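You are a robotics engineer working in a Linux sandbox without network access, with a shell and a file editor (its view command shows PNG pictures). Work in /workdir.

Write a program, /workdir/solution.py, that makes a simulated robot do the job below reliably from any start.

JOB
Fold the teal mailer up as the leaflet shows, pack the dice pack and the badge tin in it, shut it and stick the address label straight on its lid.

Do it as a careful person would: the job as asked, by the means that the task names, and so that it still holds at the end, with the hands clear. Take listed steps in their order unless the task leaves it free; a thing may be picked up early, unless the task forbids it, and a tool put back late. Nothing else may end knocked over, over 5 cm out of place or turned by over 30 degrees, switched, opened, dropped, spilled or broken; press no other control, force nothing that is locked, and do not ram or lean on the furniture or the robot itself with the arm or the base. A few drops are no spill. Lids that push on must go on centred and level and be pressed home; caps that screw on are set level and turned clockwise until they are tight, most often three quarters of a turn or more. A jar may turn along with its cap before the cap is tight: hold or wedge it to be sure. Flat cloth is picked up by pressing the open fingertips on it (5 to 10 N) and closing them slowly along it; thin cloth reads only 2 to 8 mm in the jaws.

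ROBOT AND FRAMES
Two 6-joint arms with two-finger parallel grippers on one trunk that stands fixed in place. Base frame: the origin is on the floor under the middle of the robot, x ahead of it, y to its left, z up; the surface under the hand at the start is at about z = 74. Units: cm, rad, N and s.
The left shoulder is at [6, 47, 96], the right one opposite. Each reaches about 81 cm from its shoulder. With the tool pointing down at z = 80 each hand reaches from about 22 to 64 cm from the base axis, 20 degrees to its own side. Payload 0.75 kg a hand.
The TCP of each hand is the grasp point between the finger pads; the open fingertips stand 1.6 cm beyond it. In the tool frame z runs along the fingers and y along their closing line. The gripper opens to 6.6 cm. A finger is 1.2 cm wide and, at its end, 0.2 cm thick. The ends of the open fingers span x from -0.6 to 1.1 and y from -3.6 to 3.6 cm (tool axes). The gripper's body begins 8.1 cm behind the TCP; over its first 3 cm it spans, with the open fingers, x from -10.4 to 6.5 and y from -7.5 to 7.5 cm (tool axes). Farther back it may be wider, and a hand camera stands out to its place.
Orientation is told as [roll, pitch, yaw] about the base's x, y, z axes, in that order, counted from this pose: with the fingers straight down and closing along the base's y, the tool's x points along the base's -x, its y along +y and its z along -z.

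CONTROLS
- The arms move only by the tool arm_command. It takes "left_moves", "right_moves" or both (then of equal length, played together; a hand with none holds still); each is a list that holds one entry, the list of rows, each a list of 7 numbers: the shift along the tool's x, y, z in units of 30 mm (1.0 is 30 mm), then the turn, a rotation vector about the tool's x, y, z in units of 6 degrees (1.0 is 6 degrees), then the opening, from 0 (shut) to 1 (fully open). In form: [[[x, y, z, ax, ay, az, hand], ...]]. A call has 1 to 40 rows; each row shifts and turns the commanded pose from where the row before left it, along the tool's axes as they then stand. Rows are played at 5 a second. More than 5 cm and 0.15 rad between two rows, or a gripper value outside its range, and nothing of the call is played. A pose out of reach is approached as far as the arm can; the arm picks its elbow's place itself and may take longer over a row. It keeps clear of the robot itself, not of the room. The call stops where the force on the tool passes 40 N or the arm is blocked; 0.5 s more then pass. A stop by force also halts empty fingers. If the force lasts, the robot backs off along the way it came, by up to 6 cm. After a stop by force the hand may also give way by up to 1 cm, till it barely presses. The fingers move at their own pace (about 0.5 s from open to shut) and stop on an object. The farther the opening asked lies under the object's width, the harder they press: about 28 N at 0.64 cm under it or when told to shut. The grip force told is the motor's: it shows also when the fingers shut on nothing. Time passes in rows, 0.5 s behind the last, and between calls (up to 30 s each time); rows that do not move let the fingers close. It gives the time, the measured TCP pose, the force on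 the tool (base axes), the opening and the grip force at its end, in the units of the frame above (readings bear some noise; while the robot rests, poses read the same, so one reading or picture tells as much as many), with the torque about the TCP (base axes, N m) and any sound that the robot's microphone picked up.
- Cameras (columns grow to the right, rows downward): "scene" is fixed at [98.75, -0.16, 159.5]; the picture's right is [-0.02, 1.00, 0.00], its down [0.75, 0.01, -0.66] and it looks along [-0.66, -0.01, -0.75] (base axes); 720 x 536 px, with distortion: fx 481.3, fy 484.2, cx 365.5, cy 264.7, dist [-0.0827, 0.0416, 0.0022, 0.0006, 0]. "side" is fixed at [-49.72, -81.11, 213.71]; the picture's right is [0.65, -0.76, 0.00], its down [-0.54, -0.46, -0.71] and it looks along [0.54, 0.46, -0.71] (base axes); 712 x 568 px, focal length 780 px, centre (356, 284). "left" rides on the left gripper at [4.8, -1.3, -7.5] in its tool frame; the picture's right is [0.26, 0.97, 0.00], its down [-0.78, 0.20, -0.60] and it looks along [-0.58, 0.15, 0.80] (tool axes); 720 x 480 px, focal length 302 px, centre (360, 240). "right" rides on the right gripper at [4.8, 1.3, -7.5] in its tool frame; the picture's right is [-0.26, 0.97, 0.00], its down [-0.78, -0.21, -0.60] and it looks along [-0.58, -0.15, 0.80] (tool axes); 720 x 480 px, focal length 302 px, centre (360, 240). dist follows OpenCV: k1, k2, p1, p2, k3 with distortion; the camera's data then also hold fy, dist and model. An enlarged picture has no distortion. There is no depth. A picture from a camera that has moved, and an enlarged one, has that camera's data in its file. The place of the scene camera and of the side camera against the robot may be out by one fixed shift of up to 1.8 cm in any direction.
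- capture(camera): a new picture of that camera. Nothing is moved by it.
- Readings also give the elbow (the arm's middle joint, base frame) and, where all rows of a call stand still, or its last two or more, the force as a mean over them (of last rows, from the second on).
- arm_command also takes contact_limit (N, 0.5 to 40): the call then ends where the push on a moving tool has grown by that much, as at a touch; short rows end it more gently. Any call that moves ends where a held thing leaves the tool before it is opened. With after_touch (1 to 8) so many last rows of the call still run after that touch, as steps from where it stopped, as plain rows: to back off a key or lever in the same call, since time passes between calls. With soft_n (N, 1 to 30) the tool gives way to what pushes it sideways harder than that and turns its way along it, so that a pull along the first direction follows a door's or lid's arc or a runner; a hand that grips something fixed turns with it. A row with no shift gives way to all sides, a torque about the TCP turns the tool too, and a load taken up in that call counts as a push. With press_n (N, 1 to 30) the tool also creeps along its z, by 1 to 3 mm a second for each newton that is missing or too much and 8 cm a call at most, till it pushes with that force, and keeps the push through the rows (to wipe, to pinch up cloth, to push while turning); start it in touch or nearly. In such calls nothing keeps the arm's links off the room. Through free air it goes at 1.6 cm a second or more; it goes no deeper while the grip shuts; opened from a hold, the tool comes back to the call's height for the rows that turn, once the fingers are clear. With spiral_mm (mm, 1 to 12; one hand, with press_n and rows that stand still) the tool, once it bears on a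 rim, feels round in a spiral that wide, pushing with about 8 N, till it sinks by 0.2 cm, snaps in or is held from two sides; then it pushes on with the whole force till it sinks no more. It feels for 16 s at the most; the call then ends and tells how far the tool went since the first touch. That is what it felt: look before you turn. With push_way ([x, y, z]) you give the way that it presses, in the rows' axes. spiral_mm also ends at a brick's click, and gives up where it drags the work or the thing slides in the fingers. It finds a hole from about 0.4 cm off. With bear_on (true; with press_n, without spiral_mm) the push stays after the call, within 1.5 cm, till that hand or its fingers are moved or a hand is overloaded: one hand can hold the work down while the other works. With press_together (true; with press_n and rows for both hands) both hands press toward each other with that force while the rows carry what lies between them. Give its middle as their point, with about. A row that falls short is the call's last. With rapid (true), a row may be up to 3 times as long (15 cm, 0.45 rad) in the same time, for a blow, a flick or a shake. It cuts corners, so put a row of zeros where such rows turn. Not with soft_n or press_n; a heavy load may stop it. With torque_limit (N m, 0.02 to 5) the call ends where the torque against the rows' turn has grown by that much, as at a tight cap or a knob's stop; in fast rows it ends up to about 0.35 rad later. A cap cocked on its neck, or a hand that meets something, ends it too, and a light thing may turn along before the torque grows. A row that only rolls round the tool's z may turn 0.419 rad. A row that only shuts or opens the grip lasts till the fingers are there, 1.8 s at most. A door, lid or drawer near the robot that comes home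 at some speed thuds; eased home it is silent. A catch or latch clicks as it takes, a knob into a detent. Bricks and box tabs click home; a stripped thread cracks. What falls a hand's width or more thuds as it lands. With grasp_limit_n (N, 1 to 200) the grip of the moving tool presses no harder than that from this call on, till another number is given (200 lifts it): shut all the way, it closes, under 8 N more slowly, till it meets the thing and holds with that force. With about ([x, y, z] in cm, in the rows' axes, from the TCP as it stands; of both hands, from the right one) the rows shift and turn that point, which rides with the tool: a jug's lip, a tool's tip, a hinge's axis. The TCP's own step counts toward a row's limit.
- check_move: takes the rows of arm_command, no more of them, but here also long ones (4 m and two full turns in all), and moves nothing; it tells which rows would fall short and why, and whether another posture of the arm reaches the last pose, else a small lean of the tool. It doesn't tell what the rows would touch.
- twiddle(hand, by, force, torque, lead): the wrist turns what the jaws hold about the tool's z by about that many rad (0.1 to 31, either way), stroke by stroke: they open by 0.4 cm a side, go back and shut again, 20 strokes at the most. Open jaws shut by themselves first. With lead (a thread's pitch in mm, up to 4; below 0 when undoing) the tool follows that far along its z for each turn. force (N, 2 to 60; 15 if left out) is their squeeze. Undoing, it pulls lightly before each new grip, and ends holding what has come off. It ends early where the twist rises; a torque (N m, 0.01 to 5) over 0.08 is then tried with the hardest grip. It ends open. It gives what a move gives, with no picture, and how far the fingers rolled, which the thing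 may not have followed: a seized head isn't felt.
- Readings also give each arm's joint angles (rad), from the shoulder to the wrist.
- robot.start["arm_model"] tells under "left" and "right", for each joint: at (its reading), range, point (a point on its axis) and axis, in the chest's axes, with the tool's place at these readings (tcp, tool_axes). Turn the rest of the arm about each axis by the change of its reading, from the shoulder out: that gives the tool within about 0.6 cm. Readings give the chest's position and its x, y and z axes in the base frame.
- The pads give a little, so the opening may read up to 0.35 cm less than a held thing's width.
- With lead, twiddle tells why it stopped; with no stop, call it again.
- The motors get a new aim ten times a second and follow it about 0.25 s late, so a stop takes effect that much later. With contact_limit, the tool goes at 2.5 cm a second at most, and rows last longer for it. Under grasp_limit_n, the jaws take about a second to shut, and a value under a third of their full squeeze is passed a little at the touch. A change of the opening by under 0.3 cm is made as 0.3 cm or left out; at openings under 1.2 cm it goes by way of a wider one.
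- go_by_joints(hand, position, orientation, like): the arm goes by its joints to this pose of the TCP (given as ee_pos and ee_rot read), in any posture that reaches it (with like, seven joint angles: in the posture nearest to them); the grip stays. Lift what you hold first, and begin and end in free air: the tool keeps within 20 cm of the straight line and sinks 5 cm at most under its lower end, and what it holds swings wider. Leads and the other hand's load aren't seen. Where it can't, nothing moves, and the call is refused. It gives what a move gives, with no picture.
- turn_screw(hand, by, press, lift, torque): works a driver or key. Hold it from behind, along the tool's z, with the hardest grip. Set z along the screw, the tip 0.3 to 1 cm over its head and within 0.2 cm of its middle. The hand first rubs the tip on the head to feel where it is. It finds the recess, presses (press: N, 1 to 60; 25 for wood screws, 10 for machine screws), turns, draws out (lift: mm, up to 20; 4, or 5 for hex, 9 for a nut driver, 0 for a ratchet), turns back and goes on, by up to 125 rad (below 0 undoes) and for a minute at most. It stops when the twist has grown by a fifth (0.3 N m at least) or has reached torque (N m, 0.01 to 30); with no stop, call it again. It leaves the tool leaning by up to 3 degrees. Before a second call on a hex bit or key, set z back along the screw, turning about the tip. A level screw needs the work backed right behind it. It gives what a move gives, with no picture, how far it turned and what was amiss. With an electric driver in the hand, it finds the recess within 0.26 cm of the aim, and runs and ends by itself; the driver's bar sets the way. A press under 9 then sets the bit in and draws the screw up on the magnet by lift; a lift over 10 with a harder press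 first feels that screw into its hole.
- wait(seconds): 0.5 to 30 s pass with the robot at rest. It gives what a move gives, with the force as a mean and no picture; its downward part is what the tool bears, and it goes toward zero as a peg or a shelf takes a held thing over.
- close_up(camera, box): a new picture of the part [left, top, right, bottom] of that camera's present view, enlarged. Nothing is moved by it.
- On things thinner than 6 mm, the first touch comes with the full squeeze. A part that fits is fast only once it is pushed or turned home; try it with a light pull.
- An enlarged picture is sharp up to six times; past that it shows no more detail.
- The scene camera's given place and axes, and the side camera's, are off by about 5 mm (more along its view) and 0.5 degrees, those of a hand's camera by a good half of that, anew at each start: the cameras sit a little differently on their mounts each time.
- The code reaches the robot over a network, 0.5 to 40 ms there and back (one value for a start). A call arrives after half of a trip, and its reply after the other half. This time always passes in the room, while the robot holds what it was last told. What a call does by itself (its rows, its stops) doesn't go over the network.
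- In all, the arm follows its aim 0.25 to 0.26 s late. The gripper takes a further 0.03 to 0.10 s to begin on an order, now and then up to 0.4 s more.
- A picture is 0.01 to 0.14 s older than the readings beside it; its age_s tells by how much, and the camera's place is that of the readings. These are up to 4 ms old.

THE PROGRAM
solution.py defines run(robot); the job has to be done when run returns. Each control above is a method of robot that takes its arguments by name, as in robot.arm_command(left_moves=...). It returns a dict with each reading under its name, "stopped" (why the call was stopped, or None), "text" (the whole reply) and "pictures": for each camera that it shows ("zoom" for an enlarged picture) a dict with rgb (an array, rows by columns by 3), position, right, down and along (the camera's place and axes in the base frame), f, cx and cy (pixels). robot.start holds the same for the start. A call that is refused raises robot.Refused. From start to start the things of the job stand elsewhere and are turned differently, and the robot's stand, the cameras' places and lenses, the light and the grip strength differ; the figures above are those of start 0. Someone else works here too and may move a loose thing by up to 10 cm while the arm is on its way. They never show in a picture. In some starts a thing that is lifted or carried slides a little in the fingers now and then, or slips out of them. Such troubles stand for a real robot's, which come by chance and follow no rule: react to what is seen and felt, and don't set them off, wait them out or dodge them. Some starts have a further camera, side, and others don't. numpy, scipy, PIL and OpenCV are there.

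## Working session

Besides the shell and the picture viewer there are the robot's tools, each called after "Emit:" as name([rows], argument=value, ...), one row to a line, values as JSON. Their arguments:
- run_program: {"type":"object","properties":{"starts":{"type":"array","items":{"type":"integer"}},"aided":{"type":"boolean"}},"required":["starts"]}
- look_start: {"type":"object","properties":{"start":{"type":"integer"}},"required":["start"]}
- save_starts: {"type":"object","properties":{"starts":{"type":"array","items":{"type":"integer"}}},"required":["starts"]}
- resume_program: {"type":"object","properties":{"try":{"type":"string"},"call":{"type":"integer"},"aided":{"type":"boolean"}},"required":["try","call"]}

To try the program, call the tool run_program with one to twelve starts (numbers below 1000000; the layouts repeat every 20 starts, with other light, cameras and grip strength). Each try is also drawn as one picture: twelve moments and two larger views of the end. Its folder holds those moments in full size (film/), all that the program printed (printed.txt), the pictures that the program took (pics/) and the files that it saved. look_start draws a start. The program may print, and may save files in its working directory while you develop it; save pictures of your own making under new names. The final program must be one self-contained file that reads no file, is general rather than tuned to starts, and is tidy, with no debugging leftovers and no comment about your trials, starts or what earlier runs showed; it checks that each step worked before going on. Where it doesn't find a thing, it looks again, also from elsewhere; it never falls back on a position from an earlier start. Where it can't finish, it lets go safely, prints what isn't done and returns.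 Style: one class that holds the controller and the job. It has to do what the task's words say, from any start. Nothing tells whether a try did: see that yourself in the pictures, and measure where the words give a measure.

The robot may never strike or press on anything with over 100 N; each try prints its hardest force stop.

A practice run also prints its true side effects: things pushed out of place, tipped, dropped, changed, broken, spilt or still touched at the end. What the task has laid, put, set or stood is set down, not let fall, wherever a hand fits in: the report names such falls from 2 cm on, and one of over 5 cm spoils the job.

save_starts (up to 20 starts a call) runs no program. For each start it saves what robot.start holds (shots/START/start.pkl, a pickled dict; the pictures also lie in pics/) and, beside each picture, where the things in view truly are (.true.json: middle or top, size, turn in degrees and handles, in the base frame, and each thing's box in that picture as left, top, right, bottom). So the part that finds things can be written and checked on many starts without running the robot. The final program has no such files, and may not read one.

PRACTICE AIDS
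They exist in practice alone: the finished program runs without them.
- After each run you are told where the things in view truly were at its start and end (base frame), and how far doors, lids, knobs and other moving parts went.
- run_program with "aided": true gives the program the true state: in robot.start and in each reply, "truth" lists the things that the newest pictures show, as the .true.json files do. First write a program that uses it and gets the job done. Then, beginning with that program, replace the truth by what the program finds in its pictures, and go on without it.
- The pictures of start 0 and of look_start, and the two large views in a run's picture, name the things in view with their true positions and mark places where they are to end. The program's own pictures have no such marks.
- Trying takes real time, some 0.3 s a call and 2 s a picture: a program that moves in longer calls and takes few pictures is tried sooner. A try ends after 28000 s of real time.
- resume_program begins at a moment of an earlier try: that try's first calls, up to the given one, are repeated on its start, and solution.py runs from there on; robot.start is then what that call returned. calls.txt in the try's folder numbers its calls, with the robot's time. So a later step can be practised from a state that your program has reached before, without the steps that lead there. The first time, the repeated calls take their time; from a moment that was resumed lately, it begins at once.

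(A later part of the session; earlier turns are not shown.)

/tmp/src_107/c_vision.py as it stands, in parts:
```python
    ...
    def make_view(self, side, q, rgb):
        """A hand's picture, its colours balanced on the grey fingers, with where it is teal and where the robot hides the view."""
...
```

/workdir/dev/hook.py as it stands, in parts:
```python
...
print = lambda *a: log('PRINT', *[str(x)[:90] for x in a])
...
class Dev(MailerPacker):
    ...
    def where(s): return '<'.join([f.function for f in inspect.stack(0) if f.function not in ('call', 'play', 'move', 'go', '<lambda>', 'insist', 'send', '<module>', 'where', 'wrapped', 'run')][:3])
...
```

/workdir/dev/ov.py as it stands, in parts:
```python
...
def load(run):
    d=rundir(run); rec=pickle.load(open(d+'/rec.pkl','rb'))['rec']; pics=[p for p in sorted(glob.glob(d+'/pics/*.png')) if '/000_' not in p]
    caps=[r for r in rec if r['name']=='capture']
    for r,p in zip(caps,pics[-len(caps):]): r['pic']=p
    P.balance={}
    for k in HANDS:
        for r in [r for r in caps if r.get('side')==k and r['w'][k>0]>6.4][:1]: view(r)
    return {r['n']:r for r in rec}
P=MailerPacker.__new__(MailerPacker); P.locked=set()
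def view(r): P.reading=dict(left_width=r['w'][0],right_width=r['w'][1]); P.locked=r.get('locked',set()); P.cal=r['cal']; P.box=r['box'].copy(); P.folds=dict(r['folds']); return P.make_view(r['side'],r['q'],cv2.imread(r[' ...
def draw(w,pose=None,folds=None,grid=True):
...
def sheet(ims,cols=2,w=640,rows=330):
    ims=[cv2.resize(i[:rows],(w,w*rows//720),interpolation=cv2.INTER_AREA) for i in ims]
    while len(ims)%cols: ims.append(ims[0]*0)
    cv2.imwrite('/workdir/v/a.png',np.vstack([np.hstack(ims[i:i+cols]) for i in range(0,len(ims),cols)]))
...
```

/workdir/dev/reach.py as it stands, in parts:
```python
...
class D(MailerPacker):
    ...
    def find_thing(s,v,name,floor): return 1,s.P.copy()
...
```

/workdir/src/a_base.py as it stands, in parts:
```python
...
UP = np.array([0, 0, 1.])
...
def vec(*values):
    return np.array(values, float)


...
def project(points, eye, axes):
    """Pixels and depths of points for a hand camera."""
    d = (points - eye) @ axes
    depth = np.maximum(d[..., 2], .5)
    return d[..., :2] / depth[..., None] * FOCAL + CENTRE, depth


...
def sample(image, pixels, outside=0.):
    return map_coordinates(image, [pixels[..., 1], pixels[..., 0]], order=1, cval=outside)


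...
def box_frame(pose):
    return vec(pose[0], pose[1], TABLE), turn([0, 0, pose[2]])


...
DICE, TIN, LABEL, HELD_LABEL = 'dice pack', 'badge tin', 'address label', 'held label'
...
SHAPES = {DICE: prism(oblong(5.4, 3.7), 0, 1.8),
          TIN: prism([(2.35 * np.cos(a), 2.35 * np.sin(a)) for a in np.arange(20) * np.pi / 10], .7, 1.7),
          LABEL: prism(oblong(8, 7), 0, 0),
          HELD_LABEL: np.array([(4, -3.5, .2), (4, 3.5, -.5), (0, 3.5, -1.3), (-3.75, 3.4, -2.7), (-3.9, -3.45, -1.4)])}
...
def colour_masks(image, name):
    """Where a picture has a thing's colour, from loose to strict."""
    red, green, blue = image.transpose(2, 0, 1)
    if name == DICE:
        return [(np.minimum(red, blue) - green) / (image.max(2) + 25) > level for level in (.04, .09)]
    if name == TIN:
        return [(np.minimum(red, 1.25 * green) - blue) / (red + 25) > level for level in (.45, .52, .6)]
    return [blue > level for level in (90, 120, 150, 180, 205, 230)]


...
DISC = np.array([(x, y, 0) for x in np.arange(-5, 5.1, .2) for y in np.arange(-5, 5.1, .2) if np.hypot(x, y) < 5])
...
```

View /workdir/v/a.png

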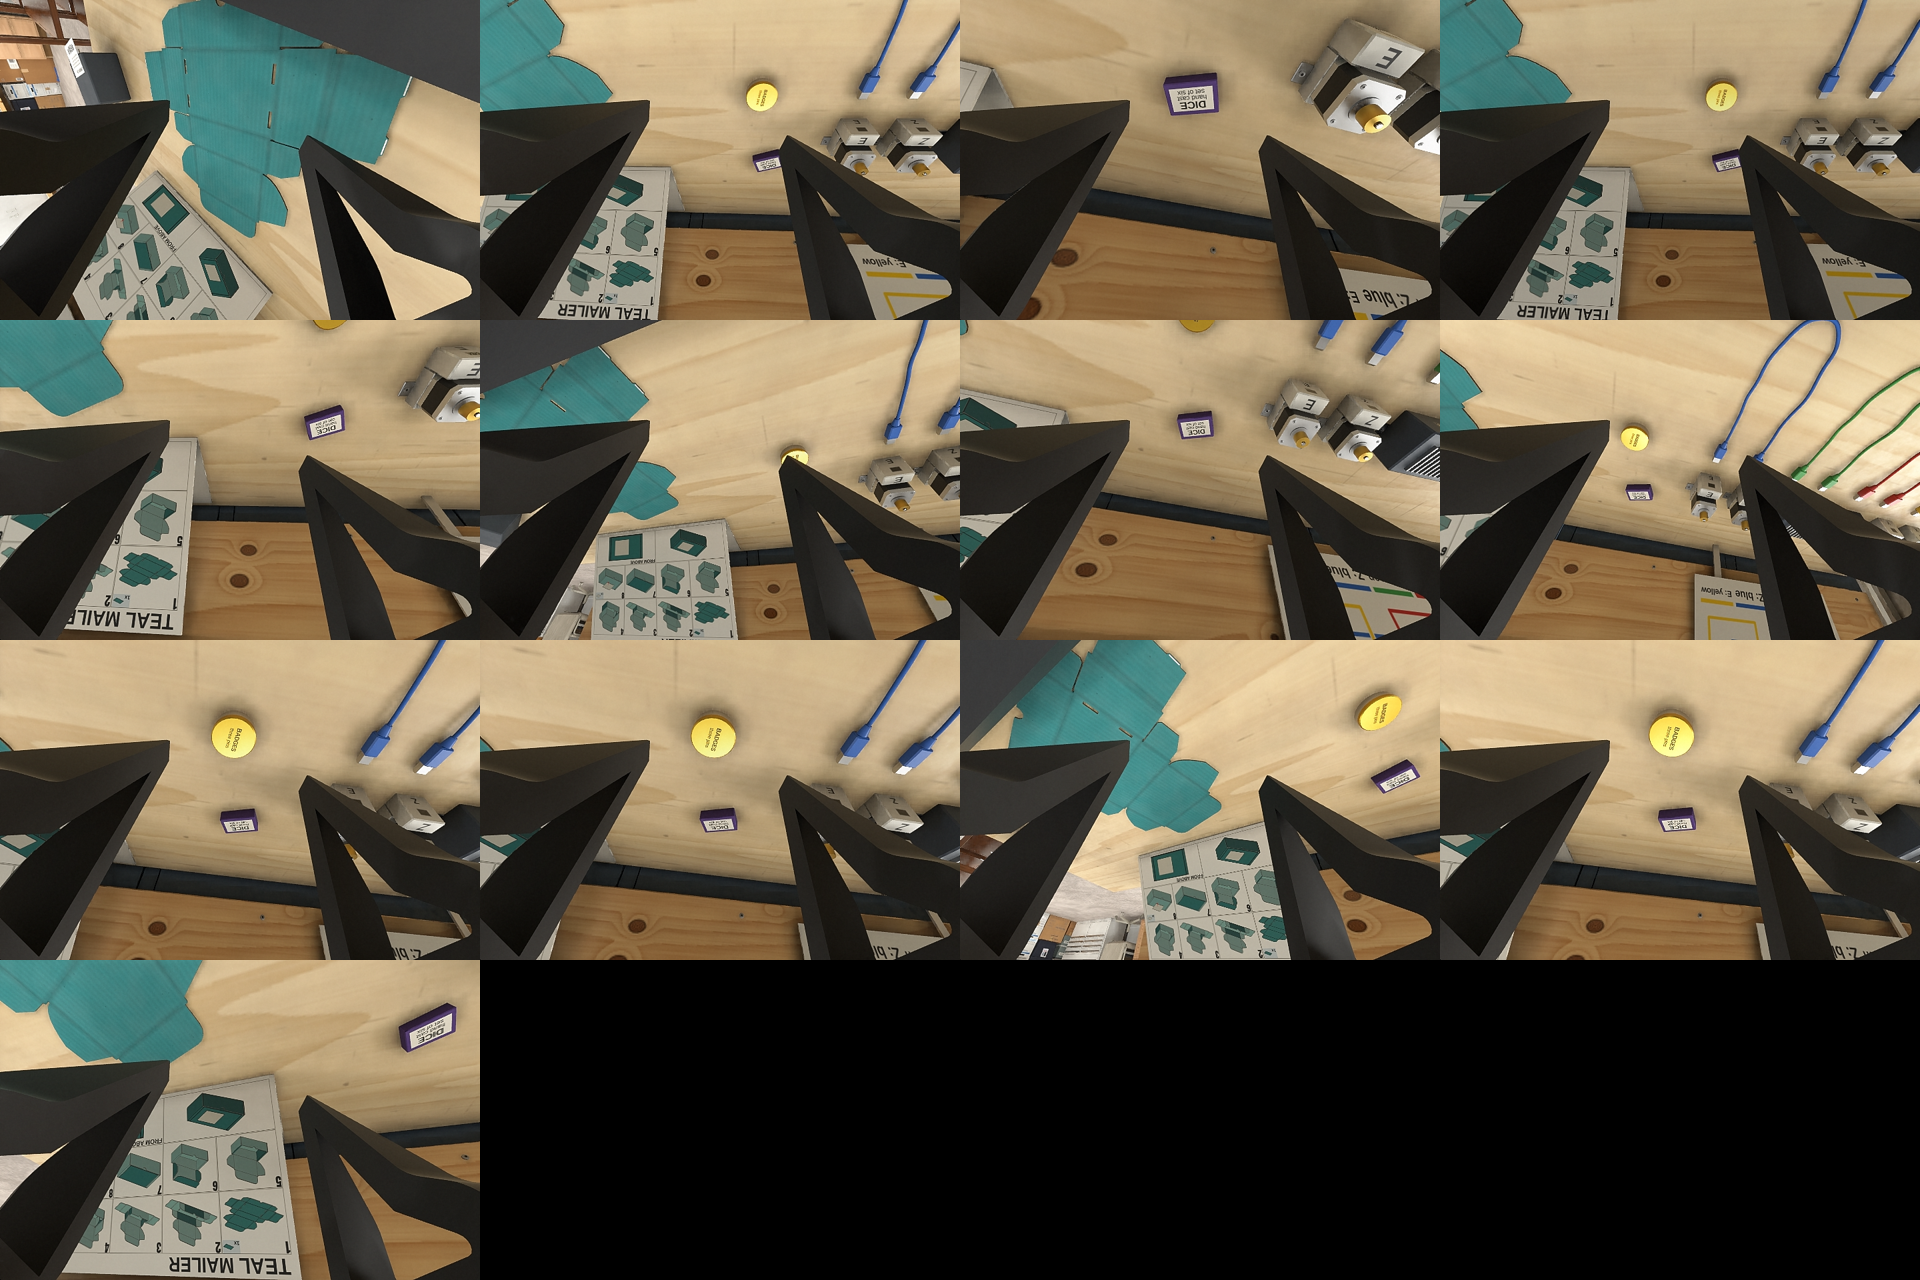

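```bash
cd /workdir && cat dev/reg.py | head -60; python3 - <<'E'
import pickle, numpy as np
from PIL import Image
r=pickle.load(open('runs/112_start83/rec.pkl','rb'))
print(type(r), len(r))
for x in r[-13:]:
    print({k:(v if k in('side','thing','floor') else type(v).__name__) for k,v in x.items()})
im=np.array(Image.open('runs/112_start83/pics/045_left.png'))
np.set_printoptions(linewidth=200)
for y in range(104,185,4): print(y, im[y,345], im[y,400])
E
```

```text
# reg.py run..: replays all surveys of these runs offline; prints quality and errors against truth
import sys; sys.path.insert(0,'/workdir/dev')
from ov import *
def short(n): return ''.join(w[0] for w in {'front': 'front wall', 'back': 'back wall', 'tuck': 'tuck flap'}.get(n, n.replace(' wing', ' lid wing')).split())
fc=P.fit_card
def fit(views,*a):
    r=fc(views,*a); P.q=(r[2].sum(),r[2].mean(),P.outline_error(views,r[0],r[1])); return r
P.fit_card=fit
for run in sys.argv[1:]:
    R=load(run); Q=[]; bad=[]
    for n,r in R.items():
        if 'after' not in r: continue
        V={k['side']:view(k) for k in (R[n-1],r)}; P.look=lambda s:V[s]
        try: P.survey(r['scan'])
        except RuntimeError: bad.append('%d:LOST'%n); continue
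        m=r['T'].get('teal mailer'); e=P.box-vec(*m['centre'][:2],np.radians(m['yaw']))-(0 if r['gauge'] is None else r['gauge'])
        Q.append((*P.q,np.linalg.norm(e[:2]),abs(e[2])*57.3))
        bad+=['%d:%s %.0f/%.0f'%(n,short(k),P.folds[k],r['TF'][k]) for k in (r['scan'] or {}) if k in r['TF'] and abs(P.folds[k]-r['TF'][k])>8]
    Q=np.array(Q); print(run,'n %d min %d | found %.2f min %.2f | outl %.2f max %.2f | pos %.2f max %.2f | yaw %.2f max %.1f'%(Q[:,0].mean(),Q[:,0].min(),Q[:,1].mean(),Q[:,1].min(),Q[:,2].mean(),Q[:,2].max(),Q[:,3].mean(),Q[:,3].max(),Q[:,4].mean(),Q[:,4].max()),*bad,flush=True)
<class 'dict'> 2Traceback (most recent call last):
  File "<stdin>", line 5, in <module>
KeyError: slice(-13, None, None)
```

```bash
cd /workdir && cat dev/ov.py; ls dev; python3 - <<'E'
import pickle, numpy as np
from PIL import Image
im=np.array(Image.open('runs/112_start83/pics/045_left.png'))
np.set_printoptions(linewidth=200)
for y in range(104,185,4): print(y, im[y,335], im[y,400])
E
```

```text
# ov.py run n [n..]: overlays of the looks that end at these calls (surveys: both hands).  importable for offline tests
import sys,glob,pickle,copy,time,os
exec(''.join(open(f).read() for f in sorted(glob.glob(os.environ.get('SRC','/workdir/src')+'/*.py'))))
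def rundir(run): return sorted(glob.glob('/workdir/runs/*'))[-1] if run=='.' else sorted(glob.glob(f'/workdir/runs/{run}*'))[0]
def load(run):
    d=rundir(run); rec=pickle.load(open(d+'/rec.pkl','rb'))['rec']; pics=[p for p in sorted(glob.glob(d+'/pics/*.png')) if '/000_' not in p]
    caps=[r for r in rec if r['name']=='capture']
    for r,p in zip(caps,pics[-len(caps):]): r['pic']=p
    P.balance={}
    for k in HANDS:
        for r in [r for r in caps if r.get('side')==k and r['w'][k>0]>6.4][:1]: view(r)
    return {r['n']:r for r in rec}
P=MailerPacker.__new__(MailerPacker); P.locked=set()
def view(r): P.reading=dict(left_width=r['w'][0],right_width=r['w'][1]); P.locked=r.get('locked',set()); P.cal=r['cal']; P.box=r['box'].copy(); P.folds=dict(r['folds']); return P.make_view(r['side'],r['q'],cv2.imread(r['pic'])[...,::-1])
def draw(w,pose=None,folds=None,grid=True):
    im=np.ascontiguousarray(w['image'][...,::-1]).astype(np.uint8)
    if pose is None: return im
    im[...,2][w['hidden']>.5]=np.minimum(im[...,2][w['hidden']>.5],200)+40
    e=P.card_edges(w,pose,folds,.2); fr=P.card_frames(pose,folds); px=project(np.einsum('nij,nj->ni',fr[0][e[1]],e[0])+fr[1][e[1]],w['eye'],w['axes'])[0]
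    for p,s in zip(px,e[4]): cv2.circle(im,tuple(np.round(p).astype(int)),2,(0,255,255) if s else (0,0,255),-1)
    g=GRID[sample(w['hidden'],GRID)<.1]; bad=np.isfinite(P.card_depths(w,g,*fr).min(1))!=(sample(w['teal'],g)>.5)
    for p in g[bad]: cv2.circle(im,tuple(p.astype(int)),4,(255,0,255),1)
    return im
def sheet(ims,cols=2,w=640,rows=330):
    ims=[cv2.resize(i[:rows],(w,w*rows//720),interpolation=cv2.INTER_AREA) for i in ims]
    while len(ims)%cols: ims.append(ims[0]*0)
    cv2.imwrite('/workdir/v/a.png',np.vstack([np.hstack(ims[i:i+cols]) for i in range(0,len(ims),cols)]))
if __name__=='__main__':
    ims=[]; R=None
    for a in sys.argv[1:]:
        if R is None or a.endswith(':'): R=load(a.rstrip(':')); continue
        n=int(a); r=R[n]
        for k in ((n-1,n) if 'after' in r else (n,)):
            im=draw(view(R[k]),*r.get('after',())); cv2.putText(im,str(k),(5,25),0,.8,(0,0,255),2); ims.append(im)
    sheet(ims)
b.py
dr.py
dry.py
e1.py
e10.py
e11.py
e12.py
e13.py
e14.py
e15.py
e16.py
e17.py
e18.py
e19.py
e2.py
e20.py
e21.py
e22.py
e3.py
e4.py
e5.py
e6.py
e7.py
e8.py
e9.py
geom.py
hook.py
kin.py
l
lib0.py
lib1.py
lib2.py
m
mk
model.py
oe.py
off.py
ov.py
rd
reach.py
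reg.py
s
sb.py
st.py
sub.py
t1.py
t2.py
t3.py
t4.py
t5.py
t6.py
t7.py
t8.py
t9.py
vt.py
x1.py
x10.py
x2.py
x3.py
x9.py
zz.py
104 [129 109  81] [201 175 136]
108 [116 100  75] [197 172 133]
112 [114  96  70] [191 167 129]
116 [119  83  28] [188 164 127]
120 [226 190  79] [187 162 127]
124 [246 211  79] [188 164 127]
128 [246 212  83] [186 161 126]
132 [247 215  87] [187 164 127]
136 [248 219  93] [185 162 126]
140 [248 224  98] [184 162 126]
144 [248 227 105] [187 166 130]
148 [248 230 110] [186 165 127]
152 [248 235 117] [193 170 132]
156 [250 238 123] [196 172 133]
160 [249 239 130] [203 179 140]
164 [248 242 136] [204 181 141]
168 [248 244 143] [204 180 141]
172 [255 247 164] [203 178 142]
176 [189 166 131] [201 177 139]
180 [185 162 124] [201 177 140]
184 [184 160 123] [198 175 137]
```

```bash
cd /workdir && cat dev/hook.py | head -120; ls runs | tail -70 | tr '\n' ' '; nproc
```

```text
# ---- development wrapper (never in the final build)
import base64, copy, pickle, time, traceback, inspect
LOG = open('log.txt', 'w')
def log(*a):
    LOG.write(' '.join(str(np.round(x, 1).tolist()) if isinstance(x, (np.ndarray, float, list)) else str(x) for x in a).replace(',', '').replace('-0.0', '0') + '\n'); LOG.flush()
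print = lambda *a: log('PRINT', *[str(x)[:90] for x in a])
def short(n): return ''.join(w[0] for w in {'front': 'front wall', 'back': 'back wall', 'tuck': 'tuck flap'}.get(n, n.replace(' wing', ' lid wing')).split())
AB = {short(n): n for n in NAMES[1:]}
KEEP = ('balance', 'labelled', 'outlook', 'locked', 'box', 'folds', 'places', 'clicked', 'cal', 'sense', 'finger', 'sent', 'aim', 'push', 'jaw', 'gauge', 'T', 'TF', 'shown')
class Dev(MailerPacker):
    n = 0; gauge = None; fmax = 0
    def __init__(s, robot):
        s.T = {}; s.TF = {}; s.shown = {}; s.rec = []; s.marks = {}; s.pics = 0; s.t0 = time.process_time()
        super().__init__(robot)
        if STATE:
            s.__dict__.update(pickle.loads(base64.b64decode(STATE))); s.sightings = [1, 2]
    def state(s): return copy.deepcopy({k: getattr(s, k) for k in KEEP} | {'n': s.n})
    def where(s): return '<'.join([f.function for f in inspect.stack(0) if f.function not in ('call', 'play', 'move', 'go', '<lambda>', 'insist', 'send', '<module>', 'where', 'wrapped', 'run')][:3])
    def call(s, name, **a):
        r = super().call(name, **a); s.n += 1
        for t in r.get('truth', []):
            s.T[t['name']] = t
            if 'now' in t: s.TF[AB.get(''.join(w[0] for w in t['name'][12:].split()), t['name'])] = t['now']
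        if 'click' in r['text']: log(s.n, 'CLICK', s.where())
        elif 'heard' in r['text']: log(s.n, [l for l in r['text'].split('\n') if 'heard' in l], s.where())
        if r['stopped']: log(s.n, 'STOP', r['stopped'][11:75], s.where())
        s.rec.append(dict(n=s.n, name=name, where=s.where(), t=s.reading['clock'], w=[s.width(k) for k in HANDS], F=[s.reading[h + '_ft_force'] for h in HANDS.values()], tip=[s.tip(k) for k in HANDS], goal=[s.goal(k)[0] for k in HANDS]))
        return r
    def play(s, steps):
        names = {f.function for f in inspect.stack(0)}
        if not PEEK or PEEK[0] not in names or names & {'swing', 'leave', 'press_strip', 'pin', 'steady'}: return super().play(steps)
        n = PEEK[1]
        for i in range(0, max(map(len, steps.values())), n):
            part = {k: p[i:i + n] for k, p in steps.items() if p[i:i + n]}; old = dict(s.TF); super().play(part); m = s.n
            for cam in PEEK[2:]: s.call('capture', camera=cam)
            log(m, *[x for k in part for x in ('LR'[k > 0], s.tip(k), s.tip(k) - s.goal(k)[0], '%.2f' % s.width(k), vec(*s.reading[HANDS[k] + '_ft_force']).round().astype(int))], *['%s=%.0f' % (short(k), v) for k, v in s.TF.items() if abs(v - old.get(k, 0)) > 1.5], s.label_truth())
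    def label_truth(s, always=0):
        t, b = s.T.get(LABEL), s.true_box()
        if not always and 'label' not in PEEK[0] or t is None: return ''
        o, B = box_frame(b); return vec(*(B.T @ (t['centre'] - o) - LABEL_SPOT), (t['yaw'] - np.degrees(b[2]) + 90) % 180 - 90)
    def true_box(s):
        m = s.T.get('teal mailer')
        return None if m is None else vec(*m['centre'][:2], np.radians(m['yaw']))
    def look(s, side):
        v = super().look(side)
        s.rec[-1].update(locked=set(s.locked), side=side, q=v['q'], cal=copy.deepcopy(s.cal), box=s.box.copy(), folds=dict(s.folds), TF=dict(s.TF), T=copy.deepcopy({k: t for k, t in s.T.items() if 'now' not in t}), gauge=s.gauge)
        return v
    def fit_arms(s, sightings):
        g = super().fit_arms(sightings); b = s.true_box()
        if b is not None: s.gauge = s.box - b
        log(s.n, 'cal agree %.2f' % g, 'edges', [int(v['edges'][4].sum()) for v in sightings[-1][1]], 'box', s.box * [1, 1, 57.3], 'gauge', None if b is None else s.gauge * [1, 1, 57.3])
        if VERBOSE:
            for k in HANDS: log('   ', np.degrees(s.cal[k][:6]), s.cal[k][6:12] * 10, np.degrees(s.cal[k][12:]))
        return g
    def fit_card(s, views, *a):
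        r = super().fit_card(views, *a); s.quality = (int(r[2].sum()), int(100 * r[2].sum() / max(1, len(r[2]))), int(100 * s.outline_error(views, r[0], r[1]))); return r
    def survey(s, scan=None):
        try: super().survey(scan)
        finally:
            s.marks['s%d' % s.n] = s.state()
            s.rec[-1].update(scan=scan, after=(s.box.copy(), dict(s.folds))); b = s.true_box()
            out = []
            for k, v in s.folds.items():
                t = s.TF.get(k, np.nan if b is None else 0); old = s.shown.get(k, (0, 0))
                if k in (scan or {}) or abs(v - old[0]) > 5 or abs(t - old[1]) > 5: out.append('%s %.0f/%.0f' % (short(k), v, t)); s.shown[k] = (v, t)
            log(s.n, s.rec[-3]['where'].split('<')[-1][:12] if len(s.rec) > 2 else '', s.box * [1, 1, 57.3] if b is None or s.gauge is None else (s.box - b - s.gauge) * [1, 1, 57.3], *s.quality, '|', *out)
    def find_thing(s, view, name, floor):
        met, p = super().find_thing(view, name, floor); t = s.T.get(name); s.rec[-1].update(thing=name, floor=floor)
        e = '' if p is None else p * [1, 1, 57.3] if t is None or s.gauge is None else vec(*(p[:2] - t['centre'][:2] - s.gauge[:2]), 0 if name == TIN else (np.degrees(p[2]) - t['yaw'] + 90) % 180 - 90)
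        log(s.n, ' ', name.split()[-1], 'met %.2f' % met, e); return met, p
    def see_label(s, *a):
        m, Q = super().see_label(*a); log(s.n, 'label off', (m - LABEL_SPOT)[:2], float(np.degrees(Q[1, 0])), 'true', s.label_truth(1)); return m, Q
    def clutter(s, spot):
        c = super().clutter(spot); log(s.n, 'clutter', spot, '%.3f' % c); return c
    def stages(s):
        def wrap(i, name, f):
            def wrapped():
                s.marks[i] = s.state(); log(f'== {i} {name} @{s.n} t={s.reading["clock"]:.0f} cpu={time.process_time() - s.t0:.0f}')
                f()
            return name, wrapped
        return [wrap(i, *st) for i, st in enumerate(super().stages())][FIRST:LAST + 1]
    def withdraw(s):
        s.marks.setdefault('w%d' % s.n, s.state()); s.marks.setdefault(LAST + 1, s.state()); super().withdraw()
def run(robot):
    d = Dev(robot)
    try: d.run()
    except Exception: log('EXC', traceback.format_exc()[-700:])
    finally:
        log('END', d.n, 't', d.reading['clock']); pickle.dump(dict(rec=d.rec, marks=d.marks), open('rec.pkl', 'wb'))
080_start42 080_start44 080_start45 080_start46 080_start47 080_start59 081_start47 082_start17 083_start17 084_start17 085_start17 086_start43 086_start48 086_start49 086_start50 086_start51 086_start52 086_start53 086_start54 087_start43 088_start43 089_start43 090_start43 091_start43 092_start43 093_start43 094_start43 095_start43 096_start43 097_start43 098_start55 098_start56 098_start57 098_start58 098_start60 098_start61 098_start62 098_start63 099_start63 100_start63 101_start63 102_start55 103_start58 104_start58 105_start58 106_start58 107_start64 107_start65 107_start66 107_start67 107_start68 107_start69 107_start70 107_start71 108_start69 109_start69 110_start69 111_start70 112_start72 112_start73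 112_start74 112_start75 112_start76 112_start77 112_start78 112_start79 112_start80 112_start81 112_start82 112_start83 2
```

```bash
cd /workdir && cat > dev/things.py <<'E'
# things.py name gain: replays all looks for a thing; prints those that are poor or wrong
import sys; sys.path.insert(0,'/workdir/dev')
import ov; from ov import *
name={'tin':TIN,'dice':DICE,'label':LABEL,'held':HELD_LABEL}[sys.argv[1]]; gain=float(sys.argv[2]); pre=sys.argv[3:] or ['080','086','098','107','112']
mv=P.make_view
def soft(rgb):
    x=(rgb/255.)**2.2*gain
    x=np.where(x>.8,.8+.2*np.tanh((x-.8)/.2),x) if gain>1 else x
    return (x**(1/2.2)*255).astype(np.uint8)
if gain!=1: P.make_view=lambda s,q,rgb: mv(s,q,soft(rgb))
tot=[]
for d in sorted(sum((glob.glob(f'/workdir/runs/{p}_*') for p in pre),[])):
    run=os.path.basename(d)
    try: R=load(run)
    except Exception as e: print(run,'skip',e); continue
    out=[]
    for n,r in R.items():
        if r.get('thing')!=name: continue
        v=view(r); met,p=P.find_thing(v,name,r['floor']); t=r['T'].get(LABEL if name==HELD_LABEL else name)
        if t is None: inview=False; e=99
        else:
            g=0*vec(0,0) if r['gauge'] is None else r['gauge'][:2]
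            c=vec(*t['centre'])+[*g,0]; px=project(c+DISC[::40]*.5,v['eye'],v['axes'])[0]
            inview=(sample(v['hidden'] if name!=DICE else v['hidden']*0,px,1.)<.5).all(); e=99 if p is None else np.linalg.norm(p[:2]-c[:2])
        if inview: tot.append((met,e))
        if inview and (met<.7 or e>1) or not inview and met>.35 and e>3: out.append('%d:%s%.2f/%.1f'%(n,'' if inview else 'FALSE ',met,e))
    if out: print(run,*out,flush=True)
tot=np.array(tot); print(len(tot),'met mean %.3f  <.65: %d  <.35: %d  err %.2f'%(tot[:,0].mean(),(tot[:,0]<.65).sum(),(tot[:,0]<.35).sum(),np.median(tot[:,1])))
E
(time python3 dev/things.py tin 1) > /tmp/o1 2>&1 & python3 dev/things.py dice 1 > /tmp/o2 2>&1; wait; cat /tmp/o1 /tmp/o2
```

```text
080_start40 28:0.70/1.0
080_start41 28:0.64/0.1
080_start45 28:0.59/0.4
080_start46 28:0.55/0.4
086_start50 28:0.60/0.3
086_start51 28:0.69/0.1
086_start52 28:0.69/0.3
086_start54 28:0.60/0.3 30:0.64/0.2 32:0.66/0.2 260:0.65/0.2
098_start57 28:0.61/0.3
107_start65 28:0.67/0.5
107_start66 28:0.60/0.3
107_start68 28:0.67/0.4
112_start76 28:0.54/0.3
112_start77 29:0.57/0.3
112_start78 28:0.73/1.1
112_start81 53:0.57/0.1 55:0.66/0.5 289:0.61/0.1 291:0.66/0.2
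112_start83 28:0.29/1.1 36:0.39/0.7 38:0.60/0.3 40:0.29/1.2 44:0.30/1.5
240 met mean 0.891  <.65: 17  <.35: 3  err 0.24

real	0m36.782s
user	0m33.661s
sys	0m1.066s
080_start41 24:0.58/0.1
080_start45 24:0.55/0.7
080_start47 24:0.61/1.2
080_start59 24:0.47/0.5
086_start43 24:0.54/0.6
086_start49 25:0.56/0.4
086_start50 24:0.54/0.5
086_start51 24:0.59/0.3
098_start58 24:0.49/0.7
098_start63 25:0.63/1.1
107_start65 24:0.59/0.6
107_start67 24:0.63/0.8
107_start69 25:0.58/0.6
107_start70 24:0.55/0.5
107_start71 24:0.57/0.3
112_start73 298:0.54/0.3
112_start78 24:0.42/0.7
112_start79 24:0.60/0.7
112_start82 24:0.53/0.8
231 met mean 0.930  <.65: 19  <.35: 0  err 0.26
```

```bash
cd /workdir && cp -r src /tmp/src_112 && python3 - <<'E'
import sys; sys.path.insert(0,'dev'); from sub import *
sub("""        return [(np.minimum(red, 1.25 * green) - blue) / (red + 25) > level for level in (.45, .52, .6)]
""","""        rich, lemon = (np.minimum(red, 1.25 * green) - blue) / (red + 25), (green - blue - np.abs(red - green)) / (green + 25)
        return [rich > level for level in (.38, .45, .52, .6)] + [lemon > level for level in (.1, .15, .22)]
""")
E
(time python3 dev/things.py tin 1; python3 dev/things.py tin 1.6 | tail -12) > /tmp/o1 2>&1 & (SRC=/tmp/src_112 python3 dev/things.py tin 1.6 | tail -12; SRC=/tmp/src_112 python3 dev/things.py tin .5 | tail -1;  python3 dev/things.py tin .5 | tail -5) > /tmp/o2 2>&1; wait; cat /tmp/o1; echo; cat /tmp/o2
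```

```text
098_start61 308:FALSE 0.47/30.7
112_start78 28:0.85/1.0
240 met mean 0.957  <.65: 0  <.35: 0  err 0.23

real	0m59.688s
user	0m57.709s
sys	0m0.762s
098_start61 308:FALSE 0.46/30.6
112_start78 28:0.85/1.0
112_start83 34:FALSE 0.40/7.1
240 met mean 0.958  <.65: 0  <.35: 0  err 0.23

086_start50 28:0.65/0.3
086_start54 28:0.61/0.3 30:0.70/0.3 32:0.65/0.2
098_start57 28:0.67/0.4
107_start66 28:0.61/0.3
107_start68 28:0.69/0.4
112_start76 28:0.61/0.2
112_start77 29:0.60/0.4
112_start78 28:0.75/1.1
112_start79 30:0.35/45.5 255:0.41/45.0
112_start81 53:0.59/0.2 55:0.60/0.3 289:0.24/2.5 291:0.59/0.0
112_start83 36:0.70/0.7 38:0.27/3.4
240 met mean 0.900  <.65: 16  <.35: 2  err 0.25
222 met mean 0.857  <.65: 28  <.35: 5  err 0.22
080_start59 28:FALSE 0.60/24.7
222 met mean 0.950  <.65: 0  <.35: 0  err 0.23
```

```bash
cd /workdir && python3 - <<'E'
import sys; sys.path.insert(0,'/workdir/dev')
from ov import *
ims=[]
for run,n,g in (('098_start61',308,1),('080_start59',28,.5),('112_start83',34,1.6),('112_start73',298,1)):
    R=load(run); r=R[n]; v=view(r)
    rgb=cv2.imread(r['pic'])[...,::-1]; x=(rgb/255.)**2.2*g; v=P.make_view(r['side'],r['q'],(np.clip(x,0,1)**(1/2.2)*255).astype(np.uint8))
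    met,p=P.find_thing(v,r['thing'],r['floor']); print(run,r['where'],met,p,r['T'][r['thing']]['centre'])
    im=draw(v)
    if p is not None:
        o,B=box_frame(p)
        for q in project(o+(SHAPES[r['thing']]+UP*r['floor'])@B.T,v['eye'],v['axes'])[0]: cv2.circle(im,tuple(q.astype(int)),2,(0,0,255),-1)
    ims.append(im)
sheet(ims,rows=480)
E
dev/l 098_start61 11 11; dev/l 112_start77 11 11
```

```text
098_start61 look<look<look_inside 0.4342018259891552 [21.69620562 17.98439634  1.42210715] [46.2, 36.8, 74.8]
080_start59 look<look<look_over 0.5089997194869524 [32.11369357 38.01155869  1.04155958] [32.8, 37.9, 74.8]
112_start83 look<look<look_over 0.2875764099523774 [55.03230801 76.0860157   0.27860817] [42.8, 43.5, 74.8]
112_start73 look<look<look_over 0.5415738767634777 [43.43311589 32.75241701  1.63036893] [43.3, 33.1, 74.9]
/workdir/runs/098_start61
== 11 packing @293 t=776 cpu=84
295   tin met 0.93 [-0.2 0 0.0]
298   tin met 1.00 [-0.3 0 0.0]
308   tin met 0.00 
312 look_inside [0 0.2 0.3] 307 98 6 | rbe 90/90
314   tin met 0.80 [0.0 0.0 0.0]
316   tin met 0.95 [-0.2 0.0 0.0]
319   tin met 0.99 [-0.2 0 0.0]
328   tin met 0.96 [0 0.0 0.0]
332 look_inside [-0.1 0.2 0.2] 309 97 10 |
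334   pack met 0.98 [-0.2 0.0 0.2]
337   pack met 0.99 [-0.3 0.0 0.3]
345   pack met 0.91 [-0.1 -0.1 0.5]
349 look_inside [-0.1 0.2 0.0] 311 97 19 |
/workdir/runs/112_start77
== 11 packing @255 t=688 cpu=70
257   tin met 0.85 [-0.2 0.3 0.0]
260   tin met 0.99 [-0.2 0.2 0.0]
269   tin met 0.95 [0.1 0.1 0.0]
273 look_inside [0.0 0.1 0.9] 458 97 12 |
275   pack met 0.93 [-0.4 0.0 -0.1]
278   pack met 0.99 [-0.4 0.1 0]
280 STOP row 3 (left hand): the held thing left the tool; the commanded p pick<pack<pack_things
PRINT Trying again: the arm stopped: stopped in row 3 (left hand): the held thing left the tool; the commanded
289   pack met 0.00 
293 look_inside [0.1 0 0.8] 314 97 9 |
295   pack met 0.94 [-0.4 0.0 0.4]
298   pack met 1.00 [-0.3 0 0.2]
306   pack met 0.97 [0.1 0.1 0.7]
310 look_inside [0 0 0.7] 313 96 17 |
```

View /workdir/v/a.png

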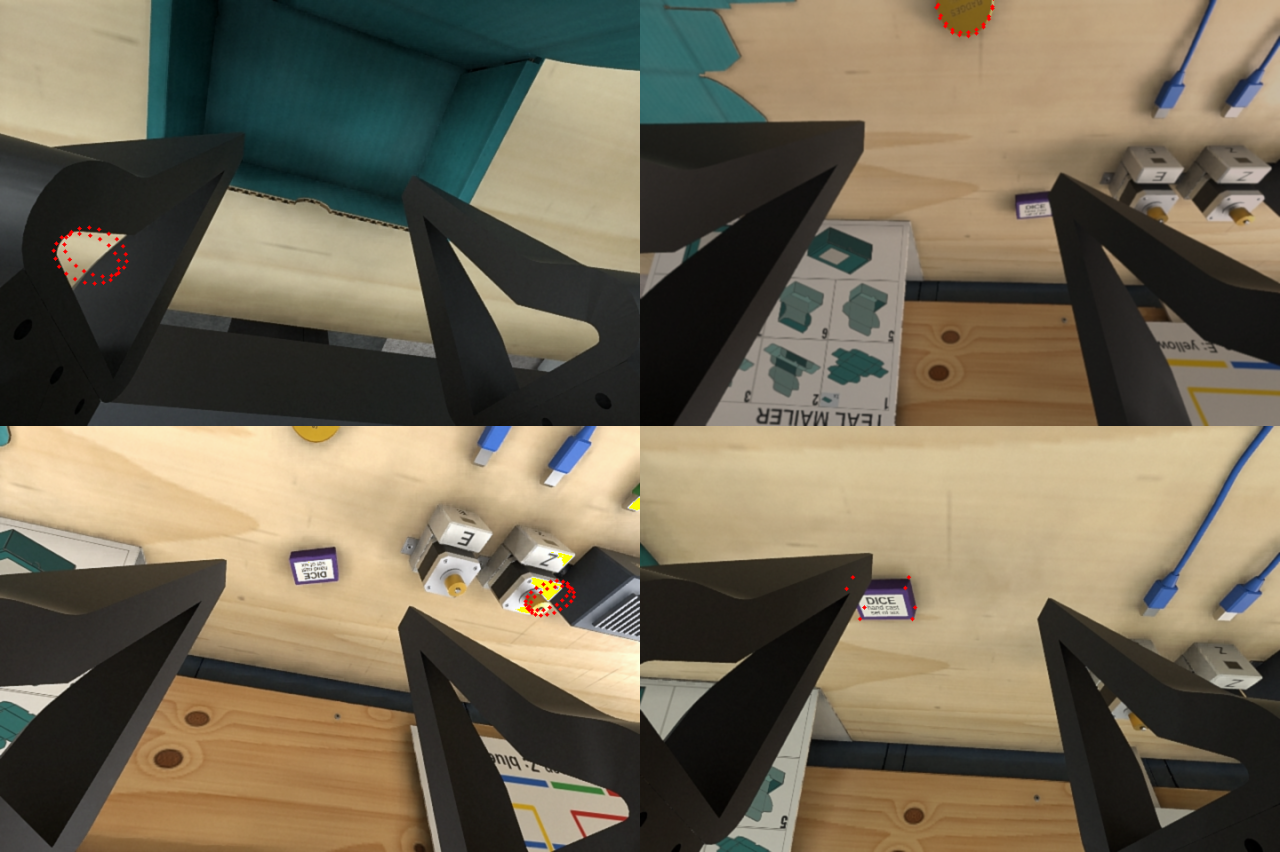

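```bash
cd /workdir && ls shots | tr '\n' ' '; (for g in 1.8 .45; do python3 dev/things.py dice $g | tail -30 | grep -v ' 2[45]:0.[4-6][0-9]/[0-9.]*$'; done) > /tmp/o1 2>&1 & (for g in 1 1.8 .45; do python3 dev/things.py label $g | tail -12; done) > /tmp/o2 2>&1; wait; cat /tmp/o1; echo; cat /tmp/o2
```

```text
0 1 10 11 12 13 14 15 16 17 18 19 2 3 4 5 6 7 8 9 112_start73 298:0.55/0.3
231 met mean 0.935  <.65: 17  <.35: 0  err 0.26
086_start43 24:0.38/3.0
112_start73 298:0.55/0.3
231 met mean 0.928  <.65: 17  <.35: 0  err 0.26

107_start70 391:FALSE 0.36/14.7
112_start74 349:FALSE 0.37/37.0 351:FALSE 0.47/55.0
112_start79 348:FALSE 0.40/13.9
146 met mean 0.962  <.65: 0  <.35: 0  err 0.17
086_start53 364:0.38/31.6
107_start70 393:FALSE 0.36/15.0
112_start73 374:0.32/24.6
112_start74 351:FALSE 0.45/41.9
112_start81 380:0.00/99.0
146 met mean 0.913  <.65: 3  <.35: 2  err 0.17
112_start74 351:FALSE 0.36/42.5
146 met mean 0.952  <.65: 0  <.35: 0  err 0.17
```

Emit:
save_starts(starts=[100,101,102,103,104,105,106,107,108,109,110,111,112,113,114,115,116,117,118,119])

```text
shots/100: start.pkl, pics/000_scene.true.json, pics/000_right.true.json, pics/000_left.true.json, pics/000_side.true.json
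shots/101: start.pkl, pics/000_scene.true.json, pics/000_right.true.json, pics/000_left.true.json, pics/000_side.true.json
shots/102: start.pkl, pics/000_scene.true.json, pics/000_right.true.json, pics/000_left.true.json, pics/000_side.true.json
shots/103: start.pkl, pics/000_scene.true.json, pics/000_right.true.json, pics/000_left.true.json, pics/000_side.true.json
shots/104: start.pkl, pics/000_scene.true.json, pics/000_right.true.json, pics/000_left.true.json, pics/000_side.true.json
shots/105: start.pkl, pics/000_scene.true.json, pics/000_right.true.json, pics/000_left.true.json, pics/000_side.true.json
shots/106: start.pkl, pics/000_scene.true.json, pics/000_right.true.json, pics/000_left.true.json, pics/000_side.true.json
shots/107: start.pkl, pics/000_scene.true.json, pics/000_right.true.json, pics/000_left.true.json, pics/000_side.true.json
shots/108: start.pkl, pics/000_scene.true.json, pics/000_right.true.json, pics/000_left.true.json, pics/000_side.true.json
shots/109: start.pkl, pics/000_scene.true.json, pics/000_right.true.json, pics/000_left.true.json, pics/000_side.true.json
shots/110: start.pkl, pics/000_scene.true.json, pics/000_right.true.json, pics/000_left.true.json, pics/000_side.true.json
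shots/111: start.pkl, pics/000_scene.true.json, pics/000_right.true.json, pics/000_left.true.json, pics/000_side.true.json
shots/112: start.pkl, pics/000_scene.true.json, pics/000_right.true.json, pics/000_left.true.json, pics/000_side.true.json
shots/113: start.pkl, pics/000_scene.true.json, pics/000_right.true.json, pics/000_left.true.json, pics/000_side.true.json
shots/114: start.pkl, pics/000_scene.true.json, pics/000_right.true.json, pics/000_left.true.json, pics/000_side.true.json
shots/115: start.pkl, pics/000_scene.true.json, pics/000_right.true.json, pics/000_left.true.json, pics/000_side.true.json
shots/116: start.pkl, pics/000_scene.true.json, pics/000_right.true.json, pics/000_left.true.json, pics/000_side.true.json
shots/117: start.pkl, pics/000_scene.true.json, pics/000_right.true.json, pics/000_left.true.json, pics/000_side.true.json
shots/118: start.pkl, pics/000_scene.true.json, pics/000_right.true.json, pics/000_left.true.json, pics/000_side.true.json
shots/119: start.pkl, pics/000_scene.true.json, pics/000_right.true.json, pics/000_left.true.json, pics/000_side.true.json
```

Emit:
save_starts(starts=[120,121,122,123,124,125,126,127,128,129,130,131,132,133,134,135,136,137,138,139])

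```text
shots/120: start.pkl, pics/000_scene.true.json, pics/000_right.true.json, pics/000_left.true.json, pics/000_side.true.json
shots/121: start.pkl, pics/000_scene.true.json, pics/000_right.true.json, pics/000_left.true.json, pics/000_side.true.json
shots/122: start.pkl, pics/000_scene.true.json, pics/000_right.true.json, pics/000_left.true.json, pics/000_side.true.json
shots/123: start.pkl, pics/000_scene.true.json, pics/000_right.true.json, pics/000_left.true.json, pics/000_side.true.json
shots/124: start.pkl, pics/000_scene.true.json, pics/000_right.true.json, pics/000_left.true.json, pics/000_side.true.json
shots/125: start.pkl, pics/000_scene.true.json, pics/000_right.true.json, pics/000_left.true.json, pics/000_side.true.json
shots/126: start.pkl, pics/000_scene.true.json, pics/000_right.true.json, pics/000_left.true.json, pics/000_side.true.json
shots/127: start.pkl, pics/000_scene.true.json, pics/000_right.true.json, pics/000_left.true.json, pics/000_side.true.json
shots/128: start.pkl, pics/000_scene.true.json, pics/000_right.true.json, pics/000_left.true.json, pics/000_side.true.json
shots/129: start.pkl, pics/000_scene.true.json, pics/000_right.true.json, pics/000_left.true.json, pics/000_side.true.json
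shots/130: start.pkl, pics/000_scene.true.json, pics/000_right.true.json, pics/000_left.true.json, pics/000_side.true.json
shots/131: start.pkl, pics/000_scene.true.json, pics/000_right.true.json, pics/000_left.true.json, pics/000_side.true.json
shots/132: start.pkl, pics/000_scene.true.json, pics/000_right.true.json, pics/000_left.true.json, pics/000_side.true.json
shots/133: start.pkl, pics/000_scene.true.json, pics/000_right.true.json, pics/000_left.true.json, pics/000_side.true.json
shots/134: start.pkl, pics/000_scene.true.json, pics/000_right.true.json, pics/000_left.true.json, pics/000_side.true.json
shots/135: start.pkl, pics/000_scene.true.json, pics/000_right.true.json, pics/000_left.true.json, pics/000_side.true.json
shots/136: start.pkl, pics/000_scene.true.json, pics/000_right.true.json, pics/000_left.true.json, pics/000_side.true.json
shots/137: start.pkl, pics/000_scene.true.json, pics/000_right.true.json, pics/000_left.true.json, pics/000_side.true.json
shots/138: start.pkl, pics/000_scene.true.json, pics/000_right.true.json, pics/000_left.true.json, pics/000_side.true.json
shots/139: start.pkl, pics/000_scene.true.json, pics/000_right.true.json, pics/000_left.true.json, pics/000_side.true.json
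```

Emit:
save_starts(starts=[140,141,142,143,144,145,146,147,148,149,150,151,152,153,154,155,156,157,158,159])

```text
shots/140: start.pkl, pics/000_scene.true.json, pics/000_right.true.json, pics/000_left.true.json, pics/000_side.true.json
shots/141: start.pkl, pics/000_scene.true.json, pics/000_right.true.json, pics/000_left.true.json, pics/000_side.true.json
shots/142: start.pkl, pics/000_scene.true.json, pics/000_right.true.json, pics/000_left.true.json, pics/000_side.true.json
shots/143: start.pkl, pics/000_scene.true.json, pics/000_right.true.json, pics/000_left.true.json, pics/000_side.true.json
shots/144: start.pkl, pics/000_scene.true.json, pics/000_right.true.json, pics/000_left.true.json, pics/000_side.true.json
shots/145: start.pkl, pics/000_scene.true.json, pics/000_right.true.json, pics/000_left.true.json, pics/000_side.true.json
shots/146: start.pkl, pics/000_scene.true.json, pics/000_right.true.json, pics/000_left.true.json, pics/000_side.true.json
shots/147: start.pkl, pics/000_scene.true.json, pics/000_right.true.json, pics/000_left.true.json, pics/000_side.true.json
shots/148: start.pkl, pics/000_scene.true.json, pics/000_right.true.json, pics/000_left.true.json, pics/000_side.true.json
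shots/149: start.pkl, pics/000_scene.true.json, pics/000_right.true.json, pics/000_left.true.json, pics/000_side.true.json
shots/150: start.pkl, pics/000_scene.true.json, pics/000_right.true.json, pics/000_left.true.json, pics/000_side.true.json
shots/151: start.pkl, pics/000_scene.true.json, pics/000_right.true.json, pics/000_left.true.json, pics/000_side.true.json
shots/152: start.pkl, pics/000_scene.true.json, pics/000_right.true.json, pics/000_left.true.json, pics/000_side.true.json
shots/153: start.pkl, pics/000_scene.true.json, pics/000_right.true.json, pics/000_left.true.json, pics/000_side.true.json
shots/154: start.pkl, pics/000_scene.true.json, pics/000_right.true.json, pics/000_left.true.json, pics/000_side.true.json
shots/155: start.pkl, pics/000_scene.true.json, pics/000_right.true.json, pics/000_left.true.json, pics/000_side.true.json
shots/156: start.pkl, pics/000_scene.true.json, pics/000_right.true.json, pics/000_left.true.json, pics/000_side.true.json
shots/157: start.pkl, pics/000_scene.true.json, pics/000_right.true.json, pics/000_left.true.json, pics/000_side.true.json
shots/158: start.pkl, pics/000_scene.true.json, pics/000_right.true.json, pics/000_left.true.json, pics/000_side.true.json
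shots/159: start.pkl, pics/000_scene.true.json, pics/000_right.true.json, pics/000_left.true.json, pics/000_side.true.json
```

Emit:
save_starts(starts=[160,161,162,163,164,165,166,167,168,169,170,171,172,173,174,175,176,177,178,179])

```text
shots/160: start.pkl, pics/000_scene.true.json, pics/000_right.true.json, pics/000_left.true.json, pics/000_side.true.json
shots/161: start.pkl, pics/000_scene.true.json, pics/000_right.true.json, pics/000_left.true.json, pics/000_side.true.json
shots/162: start.pkl, pics/000_scene.true.json, pics/000_right.true.json, pics/000_left.true.json, pics/000_side.true.json
shots/163: start.pkl, pics/000_scene.true.json, pics/000_right.true.json, pics/000_left.true.json, pics/000_side.true.json
shots/164: start.pkl, pics/000_scene.true.json, pics/000_right.true.json, pics/000_left.true.json, pics/000_side.true.json
shots/165: start.pkl, pics/000_scene.true.json, pics/000_right.true.json, pics/000_left.true.json, pics/000_side.true.json
shots/166: start.pkl, pics/000_scene.true.json, pics/000_right.true.json, pics/000_left.true.json, pics/000_side.true.json
shots/167: start.pkl, pics/000_scene.true.json, pics/000_right.true.json, pics/000_left.true.json, pics/000_side.true.json
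shots/168: start.pkl, pics/000_scene.true.json, pics/000_right.true.json, pics/000_left.true.json, pics/000_side.true.json
shots/169: start.pkl, pics/000_scene.true.json, pics/000_right.true.json, pics/000_left.true.json, pics/000_side.true.json
shots/170: start.pkl, pics/000_scene.true.json, pics/000_right.true.json, pics/000_left.true.json, pics/000_side.true.json
shots/171: start.pkl, pics/000_scene.true.json, pics/000_right.true.json, pics/000_left.true.json, pics/000_side.true.json
shots/172: start.pkl, pics/000_scene.true.json, pics/000_right.true.json, pics/000_left.true.json, pics/000_side.true.json
shots/173: start.pkl, pics/000_scene.true.json, pics/000_right.true.json, pics/000_left.true.json, pics/000_side.true.json
shots/174: start.pkl, pics/000_scene.true.json, pics/000_right.true.json, pics/000_left.true.json, pics/000_side.true.json
shots/175: start.pkl, pics/000_scene.true.json, pics/000_right.true.json, pics/000_left.true.json, pics/000_side.true.json
shots/176: start.pkl, pics/000_scene.true.json, pics/000_right.true.json, pics/000_left.true.json, pics/000_side.true.json
shots/177: start.pkl, pics/000_scene.true.json, pics/000_right.true.json, pics/000_left.true.json, pics/000_side.true.json
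shots/178: start.pkl, pics/000_scene.true.json, pics/000_right.true.json, pics/000_left.true.json, pics/000_side.true.json
shots/179: start.pkl, pics/000_scene.true.json, pics/000_right.true.json, pics/000_left.true.json, pics/000_side.true.json
```

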